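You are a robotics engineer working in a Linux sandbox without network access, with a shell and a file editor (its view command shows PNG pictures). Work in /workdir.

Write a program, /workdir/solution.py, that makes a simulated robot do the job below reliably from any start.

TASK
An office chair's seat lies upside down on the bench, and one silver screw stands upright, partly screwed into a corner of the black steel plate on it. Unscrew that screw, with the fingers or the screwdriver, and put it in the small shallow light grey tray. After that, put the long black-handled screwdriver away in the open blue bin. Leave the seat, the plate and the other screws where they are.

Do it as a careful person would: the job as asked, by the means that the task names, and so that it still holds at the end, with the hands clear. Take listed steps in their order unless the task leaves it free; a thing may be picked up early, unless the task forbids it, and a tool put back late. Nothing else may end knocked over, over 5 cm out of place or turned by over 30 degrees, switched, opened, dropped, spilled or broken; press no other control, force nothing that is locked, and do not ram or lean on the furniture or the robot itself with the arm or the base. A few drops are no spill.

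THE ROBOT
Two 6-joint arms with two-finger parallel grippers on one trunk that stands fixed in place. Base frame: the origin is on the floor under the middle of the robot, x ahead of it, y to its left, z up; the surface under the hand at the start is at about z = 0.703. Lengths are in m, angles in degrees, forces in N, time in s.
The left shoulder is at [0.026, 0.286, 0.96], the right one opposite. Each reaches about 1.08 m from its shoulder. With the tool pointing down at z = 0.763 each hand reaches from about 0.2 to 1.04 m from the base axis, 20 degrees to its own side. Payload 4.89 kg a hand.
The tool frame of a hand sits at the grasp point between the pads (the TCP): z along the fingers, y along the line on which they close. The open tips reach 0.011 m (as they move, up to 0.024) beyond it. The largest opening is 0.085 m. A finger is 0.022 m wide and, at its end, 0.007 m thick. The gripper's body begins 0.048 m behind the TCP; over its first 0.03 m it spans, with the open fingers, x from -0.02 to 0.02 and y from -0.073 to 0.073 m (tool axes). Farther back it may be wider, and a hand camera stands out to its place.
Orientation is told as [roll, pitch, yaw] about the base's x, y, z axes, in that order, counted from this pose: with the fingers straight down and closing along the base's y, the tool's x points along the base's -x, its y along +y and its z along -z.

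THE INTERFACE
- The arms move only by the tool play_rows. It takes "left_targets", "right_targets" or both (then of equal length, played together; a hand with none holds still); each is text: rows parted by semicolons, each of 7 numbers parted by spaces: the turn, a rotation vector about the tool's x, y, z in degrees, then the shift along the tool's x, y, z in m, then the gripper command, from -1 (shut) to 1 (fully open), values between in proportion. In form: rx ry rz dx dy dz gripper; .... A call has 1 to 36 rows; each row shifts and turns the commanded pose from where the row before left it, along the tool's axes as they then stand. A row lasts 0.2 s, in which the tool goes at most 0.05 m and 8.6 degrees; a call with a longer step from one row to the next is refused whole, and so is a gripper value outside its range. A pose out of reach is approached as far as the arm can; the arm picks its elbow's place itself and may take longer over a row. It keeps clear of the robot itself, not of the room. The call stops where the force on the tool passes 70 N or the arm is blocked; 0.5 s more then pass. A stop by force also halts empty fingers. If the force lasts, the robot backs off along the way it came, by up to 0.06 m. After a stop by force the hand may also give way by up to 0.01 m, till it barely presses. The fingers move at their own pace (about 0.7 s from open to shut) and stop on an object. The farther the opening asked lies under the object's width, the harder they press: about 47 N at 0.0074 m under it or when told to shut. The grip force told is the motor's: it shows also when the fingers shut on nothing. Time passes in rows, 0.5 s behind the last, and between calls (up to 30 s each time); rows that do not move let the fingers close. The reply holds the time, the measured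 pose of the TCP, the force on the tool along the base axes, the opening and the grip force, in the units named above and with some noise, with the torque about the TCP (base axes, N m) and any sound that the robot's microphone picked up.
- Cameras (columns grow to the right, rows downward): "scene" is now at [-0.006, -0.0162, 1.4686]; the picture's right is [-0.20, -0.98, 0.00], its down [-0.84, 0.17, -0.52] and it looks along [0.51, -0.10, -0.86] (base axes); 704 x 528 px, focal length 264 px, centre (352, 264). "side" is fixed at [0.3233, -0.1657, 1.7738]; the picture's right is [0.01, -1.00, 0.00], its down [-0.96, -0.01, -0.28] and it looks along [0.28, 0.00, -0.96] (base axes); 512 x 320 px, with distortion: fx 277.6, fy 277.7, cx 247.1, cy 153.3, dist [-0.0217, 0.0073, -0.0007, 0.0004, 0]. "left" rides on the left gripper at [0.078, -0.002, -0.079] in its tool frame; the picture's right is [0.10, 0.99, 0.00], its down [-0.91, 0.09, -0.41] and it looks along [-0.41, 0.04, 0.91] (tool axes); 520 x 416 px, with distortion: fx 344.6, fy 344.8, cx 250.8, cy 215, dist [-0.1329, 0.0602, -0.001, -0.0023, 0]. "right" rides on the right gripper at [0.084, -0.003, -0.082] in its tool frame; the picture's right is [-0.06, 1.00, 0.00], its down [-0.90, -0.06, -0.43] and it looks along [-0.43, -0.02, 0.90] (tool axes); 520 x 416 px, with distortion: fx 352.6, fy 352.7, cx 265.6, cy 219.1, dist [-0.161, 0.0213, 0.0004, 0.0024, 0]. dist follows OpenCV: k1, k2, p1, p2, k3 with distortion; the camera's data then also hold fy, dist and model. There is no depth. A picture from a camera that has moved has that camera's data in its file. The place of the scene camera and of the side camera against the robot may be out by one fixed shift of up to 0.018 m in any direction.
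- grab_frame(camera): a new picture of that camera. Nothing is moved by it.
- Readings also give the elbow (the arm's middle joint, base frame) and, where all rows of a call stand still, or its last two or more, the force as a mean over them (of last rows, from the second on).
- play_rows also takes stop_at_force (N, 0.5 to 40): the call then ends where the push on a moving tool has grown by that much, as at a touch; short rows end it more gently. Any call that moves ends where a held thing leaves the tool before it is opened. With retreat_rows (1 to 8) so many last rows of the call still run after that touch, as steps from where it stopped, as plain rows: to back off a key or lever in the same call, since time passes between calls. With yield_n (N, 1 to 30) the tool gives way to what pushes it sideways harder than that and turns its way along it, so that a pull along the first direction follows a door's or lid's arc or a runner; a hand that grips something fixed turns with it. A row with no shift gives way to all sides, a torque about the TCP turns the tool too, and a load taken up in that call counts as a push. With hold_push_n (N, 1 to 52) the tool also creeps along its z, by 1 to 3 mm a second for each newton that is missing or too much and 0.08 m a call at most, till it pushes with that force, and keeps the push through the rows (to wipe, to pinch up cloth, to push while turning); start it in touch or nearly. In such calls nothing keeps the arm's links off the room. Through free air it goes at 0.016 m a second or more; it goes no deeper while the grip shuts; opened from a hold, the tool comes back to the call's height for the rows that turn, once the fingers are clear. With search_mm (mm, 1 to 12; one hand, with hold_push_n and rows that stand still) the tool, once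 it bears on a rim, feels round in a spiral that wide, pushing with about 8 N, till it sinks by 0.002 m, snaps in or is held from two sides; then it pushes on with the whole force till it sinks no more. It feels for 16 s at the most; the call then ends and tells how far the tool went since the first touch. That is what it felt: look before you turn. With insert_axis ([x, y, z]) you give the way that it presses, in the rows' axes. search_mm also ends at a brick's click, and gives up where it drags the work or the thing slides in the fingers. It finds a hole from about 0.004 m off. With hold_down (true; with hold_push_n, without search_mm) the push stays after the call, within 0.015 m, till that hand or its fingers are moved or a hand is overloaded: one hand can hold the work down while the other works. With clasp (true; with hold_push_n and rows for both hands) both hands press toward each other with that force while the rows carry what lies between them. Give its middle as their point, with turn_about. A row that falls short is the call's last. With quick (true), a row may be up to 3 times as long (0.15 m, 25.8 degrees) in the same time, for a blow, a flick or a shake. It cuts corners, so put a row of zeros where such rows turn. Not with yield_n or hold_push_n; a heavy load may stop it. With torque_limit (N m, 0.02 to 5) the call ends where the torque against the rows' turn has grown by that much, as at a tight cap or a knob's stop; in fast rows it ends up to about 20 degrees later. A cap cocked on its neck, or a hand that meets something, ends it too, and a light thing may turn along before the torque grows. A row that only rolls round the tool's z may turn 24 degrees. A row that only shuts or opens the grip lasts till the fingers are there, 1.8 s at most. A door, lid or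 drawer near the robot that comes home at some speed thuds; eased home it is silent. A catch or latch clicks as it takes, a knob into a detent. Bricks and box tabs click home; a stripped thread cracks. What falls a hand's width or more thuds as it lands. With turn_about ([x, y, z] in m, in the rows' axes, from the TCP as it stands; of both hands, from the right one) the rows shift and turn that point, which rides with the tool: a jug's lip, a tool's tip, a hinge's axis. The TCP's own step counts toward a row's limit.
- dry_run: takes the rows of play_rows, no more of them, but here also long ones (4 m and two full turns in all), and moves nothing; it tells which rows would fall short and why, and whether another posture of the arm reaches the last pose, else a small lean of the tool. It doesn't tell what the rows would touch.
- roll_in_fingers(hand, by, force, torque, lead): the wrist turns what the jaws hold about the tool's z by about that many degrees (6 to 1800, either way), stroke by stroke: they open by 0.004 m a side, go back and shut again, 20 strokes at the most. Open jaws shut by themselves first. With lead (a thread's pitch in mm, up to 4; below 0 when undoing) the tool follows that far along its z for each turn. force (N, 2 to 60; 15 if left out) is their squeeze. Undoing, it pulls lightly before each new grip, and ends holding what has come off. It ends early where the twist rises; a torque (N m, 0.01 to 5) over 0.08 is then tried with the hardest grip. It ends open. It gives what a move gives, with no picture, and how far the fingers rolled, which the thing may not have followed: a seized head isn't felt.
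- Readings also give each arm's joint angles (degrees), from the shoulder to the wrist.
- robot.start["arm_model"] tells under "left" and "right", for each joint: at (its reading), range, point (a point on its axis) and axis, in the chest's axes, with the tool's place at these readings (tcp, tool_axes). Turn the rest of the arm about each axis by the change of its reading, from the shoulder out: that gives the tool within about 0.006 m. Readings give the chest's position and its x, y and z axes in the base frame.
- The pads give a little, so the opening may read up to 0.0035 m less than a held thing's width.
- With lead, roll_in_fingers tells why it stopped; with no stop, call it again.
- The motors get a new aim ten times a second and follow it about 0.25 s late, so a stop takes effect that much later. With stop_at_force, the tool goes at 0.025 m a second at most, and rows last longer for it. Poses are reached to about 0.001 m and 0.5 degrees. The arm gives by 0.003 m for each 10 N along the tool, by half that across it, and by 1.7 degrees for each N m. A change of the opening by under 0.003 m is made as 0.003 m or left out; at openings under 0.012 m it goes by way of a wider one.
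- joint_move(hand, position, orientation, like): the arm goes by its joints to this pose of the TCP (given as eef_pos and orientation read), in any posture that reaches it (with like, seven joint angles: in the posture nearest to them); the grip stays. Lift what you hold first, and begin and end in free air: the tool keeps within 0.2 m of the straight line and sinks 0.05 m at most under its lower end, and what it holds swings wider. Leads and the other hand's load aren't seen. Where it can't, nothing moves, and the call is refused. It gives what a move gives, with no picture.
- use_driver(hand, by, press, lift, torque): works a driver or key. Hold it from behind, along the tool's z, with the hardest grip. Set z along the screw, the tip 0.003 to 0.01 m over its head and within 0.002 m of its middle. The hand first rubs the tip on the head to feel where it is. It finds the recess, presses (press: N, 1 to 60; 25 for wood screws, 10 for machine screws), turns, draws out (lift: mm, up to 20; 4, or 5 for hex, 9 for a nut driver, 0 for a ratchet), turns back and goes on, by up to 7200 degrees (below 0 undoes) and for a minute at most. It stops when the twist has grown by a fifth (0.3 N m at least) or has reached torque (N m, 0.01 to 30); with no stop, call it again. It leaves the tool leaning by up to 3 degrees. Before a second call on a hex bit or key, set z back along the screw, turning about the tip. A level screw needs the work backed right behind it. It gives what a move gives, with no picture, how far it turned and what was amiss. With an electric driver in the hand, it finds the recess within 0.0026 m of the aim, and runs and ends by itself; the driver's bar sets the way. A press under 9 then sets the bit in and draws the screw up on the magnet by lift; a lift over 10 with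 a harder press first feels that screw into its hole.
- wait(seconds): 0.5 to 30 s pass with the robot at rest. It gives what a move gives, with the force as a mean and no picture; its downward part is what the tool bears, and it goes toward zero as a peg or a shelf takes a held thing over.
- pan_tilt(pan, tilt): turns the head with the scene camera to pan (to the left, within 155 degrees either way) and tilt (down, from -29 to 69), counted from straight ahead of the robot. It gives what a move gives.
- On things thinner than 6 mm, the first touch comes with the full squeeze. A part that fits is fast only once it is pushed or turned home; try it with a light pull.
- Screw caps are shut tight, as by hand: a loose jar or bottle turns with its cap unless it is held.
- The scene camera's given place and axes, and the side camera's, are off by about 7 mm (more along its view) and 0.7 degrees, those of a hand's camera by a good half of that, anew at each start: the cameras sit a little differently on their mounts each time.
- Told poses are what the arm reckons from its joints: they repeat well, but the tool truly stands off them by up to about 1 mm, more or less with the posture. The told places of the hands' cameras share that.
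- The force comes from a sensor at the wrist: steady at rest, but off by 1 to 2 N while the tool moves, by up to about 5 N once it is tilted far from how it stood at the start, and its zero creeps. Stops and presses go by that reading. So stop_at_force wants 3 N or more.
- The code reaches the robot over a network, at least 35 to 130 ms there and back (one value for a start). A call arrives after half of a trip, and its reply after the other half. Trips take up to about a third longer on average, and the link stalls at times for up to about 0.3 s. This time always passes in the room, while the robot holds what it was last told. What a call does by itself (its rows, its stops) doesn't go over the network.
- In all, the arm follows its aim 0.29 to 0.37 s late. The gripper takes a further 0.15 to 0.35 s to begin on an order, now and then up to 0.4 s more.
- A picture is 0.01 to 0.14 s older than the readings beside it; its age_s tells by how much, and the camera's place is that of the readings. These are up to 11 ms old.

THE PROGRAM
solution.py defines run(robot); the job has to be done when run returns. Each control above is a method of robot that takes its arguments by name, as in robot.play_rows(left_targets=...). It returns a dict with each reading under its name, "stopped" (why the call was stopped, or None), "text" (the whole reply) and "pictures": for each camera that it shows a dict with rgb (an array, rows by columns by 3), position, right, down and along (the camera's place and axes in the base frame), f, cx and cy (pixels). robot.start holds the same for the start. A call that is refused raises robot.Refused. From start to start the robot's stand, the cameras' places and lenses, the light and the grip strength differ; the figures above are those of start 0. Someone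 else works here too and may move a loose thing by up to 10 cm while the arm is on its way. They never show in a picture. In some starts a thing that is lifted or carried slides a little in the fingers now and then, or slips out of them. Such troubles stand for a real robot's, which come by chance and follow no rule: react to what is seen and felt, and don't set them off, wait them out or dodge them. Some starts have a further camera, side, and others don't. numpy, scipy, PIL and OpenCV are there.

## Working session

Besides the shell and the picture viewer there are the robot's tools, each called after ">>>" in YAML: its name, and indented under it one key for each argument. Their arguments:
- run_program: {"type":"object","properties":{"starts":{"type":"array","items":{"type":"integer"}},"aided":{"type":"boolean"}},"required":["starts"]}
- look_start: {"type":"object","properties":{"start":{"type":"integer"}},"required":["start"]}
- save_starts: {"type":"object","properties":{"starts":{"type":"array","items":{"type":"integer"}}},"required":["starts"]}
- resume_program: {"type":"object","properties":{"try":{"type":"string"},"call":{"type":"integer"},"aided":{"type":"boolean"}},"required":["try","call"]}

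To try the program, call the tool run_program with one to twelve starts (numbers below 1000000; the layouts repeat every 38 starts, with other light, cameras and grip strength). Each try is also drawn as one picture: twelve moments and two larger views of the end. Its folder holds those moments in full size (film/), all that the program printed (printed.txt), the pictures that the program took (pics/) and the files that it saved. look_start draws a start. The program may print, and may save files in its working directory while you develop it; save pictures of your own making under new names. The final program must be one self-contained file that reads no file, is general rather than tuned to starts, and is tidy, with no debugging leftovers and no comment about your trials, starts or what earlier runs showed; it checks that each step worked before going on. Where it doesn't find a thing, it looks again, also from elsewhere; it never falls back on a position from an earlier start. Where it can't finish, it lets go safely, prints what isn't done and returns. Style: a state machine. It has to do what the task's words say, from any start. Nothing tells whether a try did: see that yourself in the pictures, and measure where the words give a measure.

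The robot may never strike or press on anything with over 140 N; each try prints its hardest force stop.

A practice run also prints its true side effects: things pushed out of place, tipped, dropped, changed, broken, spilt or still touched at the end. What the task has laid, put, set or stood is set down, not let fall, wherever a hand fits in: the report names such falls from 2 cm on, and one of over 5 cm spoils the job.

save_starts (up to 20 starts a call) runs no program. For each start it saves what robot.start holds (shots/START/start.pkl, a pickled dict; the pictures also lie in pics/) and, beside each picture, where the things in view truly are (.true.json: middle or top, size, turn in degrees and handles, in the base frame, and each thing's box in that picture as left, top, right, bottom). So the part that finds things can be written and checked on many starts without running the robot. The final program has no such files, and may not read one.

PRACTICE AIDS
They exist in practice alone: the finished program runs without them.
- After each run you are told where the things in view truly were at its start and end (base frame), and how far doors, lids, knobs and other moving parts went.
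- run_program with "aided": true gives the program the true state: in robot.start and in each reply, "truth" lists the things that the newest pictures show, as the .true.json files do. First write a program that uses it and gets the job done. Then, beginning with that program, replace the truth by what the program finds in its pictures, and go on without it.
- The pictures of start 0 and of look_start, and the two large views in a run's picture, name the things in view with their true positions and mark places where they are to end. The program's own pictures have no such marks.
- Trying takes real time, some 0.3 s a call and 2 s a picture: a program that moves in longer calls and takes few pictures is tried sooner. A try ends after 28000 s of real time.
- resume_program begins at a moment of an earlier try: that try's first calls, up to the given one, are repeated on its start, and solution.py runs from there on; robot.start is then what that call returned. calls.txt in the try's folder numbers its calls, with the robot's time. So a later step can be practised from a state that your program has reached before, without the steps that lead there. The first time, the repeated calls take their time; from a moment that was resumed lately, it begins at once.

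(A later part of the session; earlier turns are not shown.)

>>> run_program:
  starts: [118,120,121,124,175]
  aided: true

```text
start 118: the program ran to its end; ended at 248 s after 132 calls; force stops 0; side effects: none; picture: runs/012_start118/film.png
truly, at the start (base frame, m): long cross-head screwdriver middle [0.87, 0.226, 0.792], turned 1.0 degrees; blue parts bin middle [0.447, 0.033, 0.769], turned -102.0 degrees; castor wheel middle [0.679, -0.254, 0.746], turned to -0.0 degrees (shut 0.0, open 360.0); chair castor middle [0.685, -0.234, 0.728], turned -24.0 degrees; gas lift outer tube middle [0.961, 0.378, 1.095], slid to -0.0 (shut 0.0, open 0.1); machine screw middle [0.709, -0.089, 0.713], turned -23.0 degrees; castor wheel middle [0.679, -0.256, 0.713], turned to 0.1 degrees (shut 0.0, open 360.0); sponge middle [0.606, -0.321, 0.72]; mobile phone middle [0.529, 0.364, 0.709], turned 4.0 degrees; tilt tension knob middle [0.879, 0.345, 0.863], turned to 0.0 degrees (shut 0.0, open 720.0); machine screw middle [0.722, -0.037, 0.713], turned -140.0 degrees; machine screw middle [0.746, -0.095, 0.713], turned -20.0 degrees; screw tray middle [0.736, -0.066, 0.715], turned -82.0 degrees; castor wheel middle [0.785, -0.241, 0.746], turned to -0.0 degrees (shut 0.0, open 360.0); chair castor middle [0.777, -0.221, 0.728], turned 16.0 degrees; machine screw middle [0.753, -0.046, 0.713], turned 15.0 degrees
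truly, at the end (base frame, m): long cross-head screwdriver middle [0.441, 0.032, 0.721], turned 67.0 degrees; blue parts bin middle [0.447, 0.033, 0.769], turned -102.0 degrees; machine screw middle [0.709, -0.089, 0.713], turned -23.0 degrees; scrubbing brush middle [0.569, -0.542, 0.746], turned -81.0 degrees; machine screw middle [0.722, -0.037, 0.713], turned -140.0 degrees; machine screw middle [0.732, -0.075, 0.713], turned -31.0 degrees; screw tray middle [0.736, -0.066, 0.715], turned -82.0 degrees; castor wheel middle [0.679, -0.254, 0.746], turned to -0.0 degrees (shut 0.0, open 360.0); chair castor middle [0.685, -0.234, 0.728], turned -24.0 degrees; machine screw middle [0.753, -0.046, 0.713], turned 15.0 degrees; machine screw middle [0.746, -0.095, 0.713], turned -20.0 degrees; castor wheel middle [0.688, -0.72, 0.807], turned to 0.0 degrees (shut 0.0, open 360.0); castor wheel middle [0.679, -0.256, 0.713], turned to 0.1 degrees (shut 0.0, open 360.0)
truly, parts that move: castor wheel turns from 0 (shut) to 360 (open) degrees: -0 at the start, -0 to -0 on the way, -0 at the end; gas lift outer tube slides from 0 (shut) to 100 (open) mm: -0 at the start, -0 to -0 on the way, -0 at the end; castor wheel turns from 0 (shut) to 360 (open) degrees: 0.1 at the start, 0.1 to 0.1 on the way, 0.1 at the end; tilt tension knob turns from 0 (shut) to 720 (open) degrees: 0 at the start, 0 to 0 on the way, 0 at the end; castor wheel turns from 0 (shut) to 360 (open) degrees: -0 at the start, -0 to -0 on the way, -0 at the end; castor wheel turns from 0 (shut) to 360 (open) degrees: 0 at the start, 0 to 0 on the way, 0 at the end; tilt housing turns from 0 (shut) to 10 (open) degrees: -0 at the start, -0 to -0 on the way, -0 at the end; seat height lever turns from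 0 (shut) to 9 (open) degrees: -0 at the start, -0 to -0 on the way, -0 at the end
The job is done.

start 120: the program ran to its end; ended at 250 s after 131 calls; force stops 0; side effects: none; picture: runs/012_start120/film.png
truly, at the start (base frame, m): long cross-head screwdriver middle [0.922, 0.097, 0.787], turned 170.0 degrees; blue parts bin middle [0.496, -0.024, 0.765], turned -114.0 degrees; mobile phone middle [0.646, 0.194, 0.703], turned 51.0 degrees; castor wheel middle [0.664, -0.352, 0.74], turned to -0.0 degrees (shut 0.0, open 360.0); chair castor middle [0.673, -0.333, 0.723], turned -35.0 degrees; machine screw middle [0.716, -0.201, 0.708], turned -24.0 degrees; machine screw middle [0.73, -0.148, 0.708], turned -141.0 degrees; screw tray middle [0.744, -0.178, 0.71], turned -82.0 degrees; machine screw middle [0.753, -0.207, 0.708], turned -21.0 degrees; tilt tension knob middle [0.971, 0.199, 0.858], turned to 0.0 degrees (shut 0.0, open 720.0); machine screw middle [0.762, -0.158, 0.708], turned 14.0 degrees; castor wheel middle [0.664, -0.354, 0.707], turned to 0.1 degrees (shut 0.0, open 360.0); castor wheel middle [0.771, -0.358, 0.74], turned to -0.0 degrees (shut 0.0, open 360.0); chair castor middle [0.766, -0.338, 0.723], turned 5.0 degrees; sponge middle [0.571, -0.405, 0.715]; left-hand loop armrest middle [0.735, 0.639, 0.756], turned 107.0 degrees
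truly, at the end (base frame, m): long cross-head screwdriver middle [0.497, -0.021, 0.716], turned -176.0 degrees; blue parts bin middle [0.496, -0.024, 0.765], turned -114.0 degrees; scrubbing brush middle [0.504, -0.578, 0.741], turned -114.0 degrees; machine screw middle [0.73, -0.148, 0.708], turned -141.0 degrees; machine screw middle [0.716, -0.201, 0.708], turned -24.0 degrees; machine screw middle [0.734, -0.177, 0.708], turned -101.0 degrees; screw tray middle [0.744, -0.178, 0.71], turned -82.0 degrees; machine screw middle [0.762, -0.158, 0.708], turned 14.0 degrees; castor wheel middle [0.664, -0.352, 0.74], turned to -0.0 degrees (shut 0.0, open 360.0); machine screw middle [0.753, -0.207, 0.708], turned -21.0 degrees; chair castor middle [0.673, -0.333, 0.723], turned -35.0 degrees; castor wheel middle [0.586, -0.811, 0.802], turned to 0.0 degrees (shut 0.0, open 360.0); chair castor middle [0.603, -0.809, 0.78], turned -95.0 degrees; castor wheel middle [0.619, -0.814, 0.802], turned to 0.0 degrees (shut 0.0, open 360.0); castor wheel middle [0.664, -0.354, 0.707], turned to 0.1 degrees (shut 0.0, open 360.0)
truly, parts that move: castor wheel turns from 0 (shut) to 360 (open) degrees: -0 at the start, -0 to -0 on the way, -0 at the end; tilt tension knob turns from 0 (shut) to 720 (open) degrees: 0 at the start, 0 to 0 on the way, 0 at the end; castor wheel turns from 0 (shut) to 360 (open) degrees: 0.1 at the start, 0.1 to 0.1 on the way, 0.1 at the end; castor wheel turns from 0 (shut) to 360 (open) degrees: -0 at the start, -0 to -0 on the way, -0 at the end; castor wheel turns from 0 (shut) to 360 (open) degrees: 0 at the start, 0 to 0 on the way, 0 at the end; castor wheel turns from 0 (shut) to 360 (open) degrees: 0 at the start, 0 to 0 on the way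, 0 at the end; gas lift outer tube slides from 0 (shut) to 100 (open) mm: -0 at the start, -0 to -0 on the way, -0 at the end; tilt housing turns from 0 (shut) to 10 (open) degrees: -0 at the start, -0 to -0 on the way, -0 at the end
The job is done.

start 121: the program ran to its end; ended at 240 s after 131 calls; force stops 0; side effects: none; picture: runs/012_start121/film.png
truly, at the start (base frame, m): long cross-head screwdriver middle [0.875, 0.093, 0.786], turned 4.0 degrees; blue parts bin middle [0.463, -0.058, 0.765], turned -94.0 degrees; tilt tension knob middle [0.918, 0.221, 0.857], turned to 0.0 degrees (shut 0.0, open 720.0); gas lift outer tube middle [1.003, 0.242, 1.089], slid to -0.0 (shut 0.0, open 0.1); mobile phone middle [0.561, 0.247, 0.702], turned -9.0 degrees; gas lift middle [1.003, 0.242, 0.907], turned -92.0 degrees; machine screw middle [0.935, 0.312, 0.778], turned 94.0 degrees; castor wheel middle [0.638, -0.345, 0.74], turned to -0.0 degrees (shut 0.0, open 360.0); machine screw middle [0.882, 0.159, 0.783], turned -76.0 degrees; chair castor middle [0.646, -0.325, 0.722], turned -32.0 degrees; tilt housing middle [0.961, 0.231, 0.804], turned to -0.0 degrees (shut 0.0, open 10.0); left-hand loop armrest middle [0.661, 0.648, 0.755], turned 110.0 degrees; small trim screw middle [0.666, 0.614, 0.701], turned 132.0 degrees; castor wheel middle [0.638, -0.347, 0.707], turned to 0.1 degrees (shut 0.0, open 360.0); machine screw middle [0.671, -0.17, 0.707], turned -43.0 degrees; sponge middle [0.531, -0.436, 0.714]
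truly, at the end (base frame, m): long cross-head screwdriver middle [0.463, -0.061, 0.715], turned 25.0 degrees; blue parts bin middle [0.463, -0.058, 0.765], turned -94.0 degrees; machine screw middle [0.671, -0.17, 0.707], turned -43.0 degrees; machine screw middle [0.701, -0.125, 0.707], turned -160.0 degrees; machine screw middle [0.7, -0.161, 0.707], turned -51.0 degrees; screw tray middle [0.704, -0.157, 0.709], turned -101.0 degrees; scrubbing brush middle [0.485, -0.613, 0.74], turned -143.0 degrees; machine screw middle [0.704, -0.188, 0.707], turned -40.0 degrees; castor wheel middle [0.638, -0.345, 0.74], turned to -0.0 degrees (shut 0.0, open 360.0); machine screw middle [0.727, -0.144, 0.707], turned -5.0 degrees; chair castor middle [0.646, -0.325, 0.722], turned -32.0 degrees; castor wheel middle [0.583, -0.807, 0.801], turned to 0.0 degrees (shut 0.0, open 360.0); castor wheel middle [0.638, -0.347, 0.707], turned to 0.1 degrees (shut 0.0, open 360.0); castor wheel middle [0.616, -0.808, 0.801], turned to 0.0 degrees (shut 0.0, open 360.0); chair castor middle [0.599, -0.804, 0.78], turned -92.0 degrees; sponge middle [0.531, -0.436, 0.714]
truly, parts that move: tilt tension knob turns from 0 (shut) to 720 (open) degrees: 0 at the start, 0 to 0 on the way, 0 at the end; gas lift outer tube slides from 0 (shut) to 100 (open) mm: -0 at the start, -0 to -0 on the way, -0 at the end; castor wheel turns from 0 (shut) to 360 (open) degrees: -0 at the start, -0 to -0 on the way, -0 at the end; tilt housing turns from 0 (shut) to 10 (open) degrees: -0 at the start, -0 to -0 on the way, -0 at the end; castor wheel turns from 0 (shut) to 360 (open) degrees: 0.1 at the start, 0.1 to 0.1 on the way, 0.1 at the end; castor wheel turns from 0 (shut) to 360 (open) degrees: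 0 at the start, 0 to 0 on the way, 0 at the end; castor wheel turns from 0 (shut) to 360 (open) degrees: 0 at the start, 0 to 0 on the way, 0 at the end; seat height lever turns from 0 (shut) to 9 (open) degrees: -0 at the start, -0 to -0 on the way, -0 at the end
The job is done.

start 124: the program ran to its end; ended at 242 s after 131 calls; force stops 0; side effects: none; picture: runs/012_start124/film.png
truly, at the start (base frame, m): long cross-head screwdriver middle [0.876, 0.148, 0.78], turned -155.0 degrees; blue parts bin middle [0.453, -0.047, 0.75], turned -104.0 degrees; mobile phone middle [0.546, 0.264, 0.696], turned -19.0 degrees; tilt tension knob middle [0.888, 0.276, 0.851], turned to 0.0 degrees (shut 0.0, open 720.0); castor wheel middle [0.649, -0.308, 0.733], turned to -0.0 degrees (shut 0.0, open 360.0); machine screw middle [0.856, 0.211, 0.777], turned -72.0 degrees; gas lift outer tube middle [0.971, 0.303, 1.083], slid to -0.0 (shut 0.0, open 0.1); chair castor middle [0.656, -0.289, 0.716], turned -28.0 degrees; castor wheel middle [0.756, -0.302, 0.733], turned to -0.0 degrees (shut 0.0, open 360.0); gas lift middle [0.971, 0.303, 0.901], turned -88.0 degrees; castor wheel middle [0.649, -0.31, 0.7], turned to 0.1 degrees (shut 0.0, open 360.0); machine screw middle [0.898, 0.368, 0.772], turned 98.0 degrees; machine screw middle [0.673, -0.144, 0.701], turned -18.0 degrees; chair castor middle [0.749, -0.283, 0.716], turned 12.0 degrees; tilt housing middle [0.929, 0.289, 0.797], turned to -0.0 degrees (shut 0.0, open 10.0); machine screw middle [0.71, -0.147, 0.701], turned -16.0 degrees
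truly, at the end (base frame, m): long cross-head screwdriver middle [0.453, -0.039, 0.708], turned -172.0 degrees; blue parts bin middle [0.453, -0.047, 0.75], turned -104.0 degrees; machine screw middle [0.673, -0.144, 0.701], turned -18.0 degrees; machine screw middle [0.682, -0.091, 0.701], turned -136.0 degrees; machine screw middle [0.695, -0.124, 0.701], turned -26.0 degrees; castor wheel middle [0.649, -0.308, 0.733], turned to -0.0 degrees (shut 0.0, open 360.0); screw tray middle [0.698, -0.119, 0.703], turned -77.0 degrees; chair castor middle [0.656, -0.289, 0.716], turned -28.0 degrees; machine screw middle [0.714, -0.098, 0.701], turned 19.0 degrees; machine screw middle [0.71, -0.147, 0.701], turned -16.0 degrees; castor wheel middle [0.649, -0.31, 0.7], turned to 0.1 degrees (shut 0.0, open 360.0); scrubbing brush middle [0.558, -0.592, 0.734], turned -93.0 degrees; sponge middle [0.551, -0.383, 0.708]; castor wheel middle [0.628, -0.774, 0.795], turned to 0.0 degrees (shut 0.0, open 360.0); castor wheel middle [0.756, -0.302, 0.733], turned to -0.0 degrees (shut 0.0, open 360.0); chair castor middle [0.749, -0.283, 0.716], turned 12.0 degrees
truly, parts that move: tilt tension knob turns from 0 (shut) to 720 (open) degrees: 0 at the start, 0 to 0 on the way, 0 at the end; castor wheel turns from 0 (shut) to 360 (open) degrees: -0 at the start, -0 to -0 on the way, -0 at the end; gas lift outer tube slides from 0 (shut) to 100 (open) mm: -0 at the start, -0 to -0 on the way, -0 at the end; castor wheel turns from 0 (shut) to 360 (open) degrees: -0 at the start, -0 to -0 on the way, -0 at the end; castor wheel turns from 0 (shut) to 360 (open) degrees: 0.1 at the start, 0.1 to 0.1 on the way, 0.1 at the end; tilt housing turns from 0 (shut) to 10 (open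) degrees: -0 at the start, -0 to -0 on the way, -0 at the end; castor wheel turns from 0 (shut) to 360 (open) degrees: 0 at the start, 0 to 0 on the way, 0 at the end; castor wheel turns from 0 (shut) to 360 (open) degrees: 0 at the start, 0 to 0 on the way, 0 at the end
The job is done.

start 175: the program ran to its end; ended at 238 s after 131 calls; force stops 0; side effects: none; picture: runs/012_start175/film.png
truly, at the start (base frame, m): long cross-head screwdriver middle [0.932, 0.033, 0.787], turned 170.0 degrees; blue parts bin middle [0.498, -0.052, 0.761], turned -95.0 degrees; mobile phone middle [0.639, 0.216, 0.704], turned 40.0 degrees; castor wheel middle [0.652, -0.378, 0.741], turned to -0.0 degrees (shut 0.0, open 360.0); chair castor middle [0.662, -0.359, 0.723], turned -35.0 degrees; castor wheel middle [0.652, -0.379, 0.708], turned to 0.1 degrees (shut 0.0, open 360.0); machine screw middle [0.725, -0.218, 0.708], turned -22.0 degrees; machine screw middle [0.737, -0.165, 0.708], turned -139.0 degrees
truly, at the end (base frame, m): long cross-head screwdriver middle [0.499, -0.051, 0.716], turned -156.0 degrees; blue parts bin middle [0.498, -0.052, 0.761], turned -95.0 degrees; machine screw middle [0.737, -0.165, 0.708], turned -139.0 degrees; machine screw middle [0.725, -0.218, 0.708], turned -22.0 degrees; machine screw middle [0.744, -0.199, 0.708], turned -132.0 degrees; scrubbing brush middle [0.512, -0.592, 0.741], turned -136.0 degrees; screw tray middle [0.752, -0.194, 0.71], turned -81.0 degrees; machine screw middle [0.769, -0.174, 0.708], turned 16.0 degrees; machine screw middle [0.762, -0.223, 0.708], turned -19.0 degrees; castor wheel middle [0.652, -0.378, 0.741], turned to -0.0 degrees (shut 0.0, open 360.0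); chair castor middle [0.662, -0.359, 0.723], turned -35.0 degrees; castor wheel middle [0.652, -0.379, 0.708], turned to 0.1 degrees (shut 0.0, open 360.0); castor wheel middle [0.571, -0.837, 0.803], turned to 0.0 degrees (shut 0.0, open 360.0); chair castor middle [0.588, -0.835, 0.781], turned -95.0 degrees
truly, parts that move: castor wheel turns from 0 (shut) to 360 (open) degrees: -0 at the start, -0 to -0 on the way, -0 at the end; castor wheel turns from 0 (shut) to 360 (open) degrees: 0.1 at the start, 0.1 to 0.1 on the way, 0.1 at the end; castor wheel turns from 0 (shut) to 360 (open) degrees: 0 at the start, 0 to 0 on the way, 0 at the end; gas lift outer tube slides from 0 (shut) to 100 (open) mm: -0 at the start, -0 to -0 on the way, -0 at the end; tilt tension knob turns from 0 (shut) to 720 (open) degrees: 0 at the start, 0 to 0 on the way, 0 at the end; castor wheel turns from 0 (shut) to 360 (open) degrees: 0 at the start, 0 to 0 on the way, 0 at the end; castor wheel turns from 0 (shut) to 360 (open) degrees: 0 at the start, 0 to 0 on the way, 0 at the end; tilt housing turns from 0 (shut) to 10 (open) degrees: -0 at the start, -0 to -0 on the way, -0 at the end
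The job is done.
```

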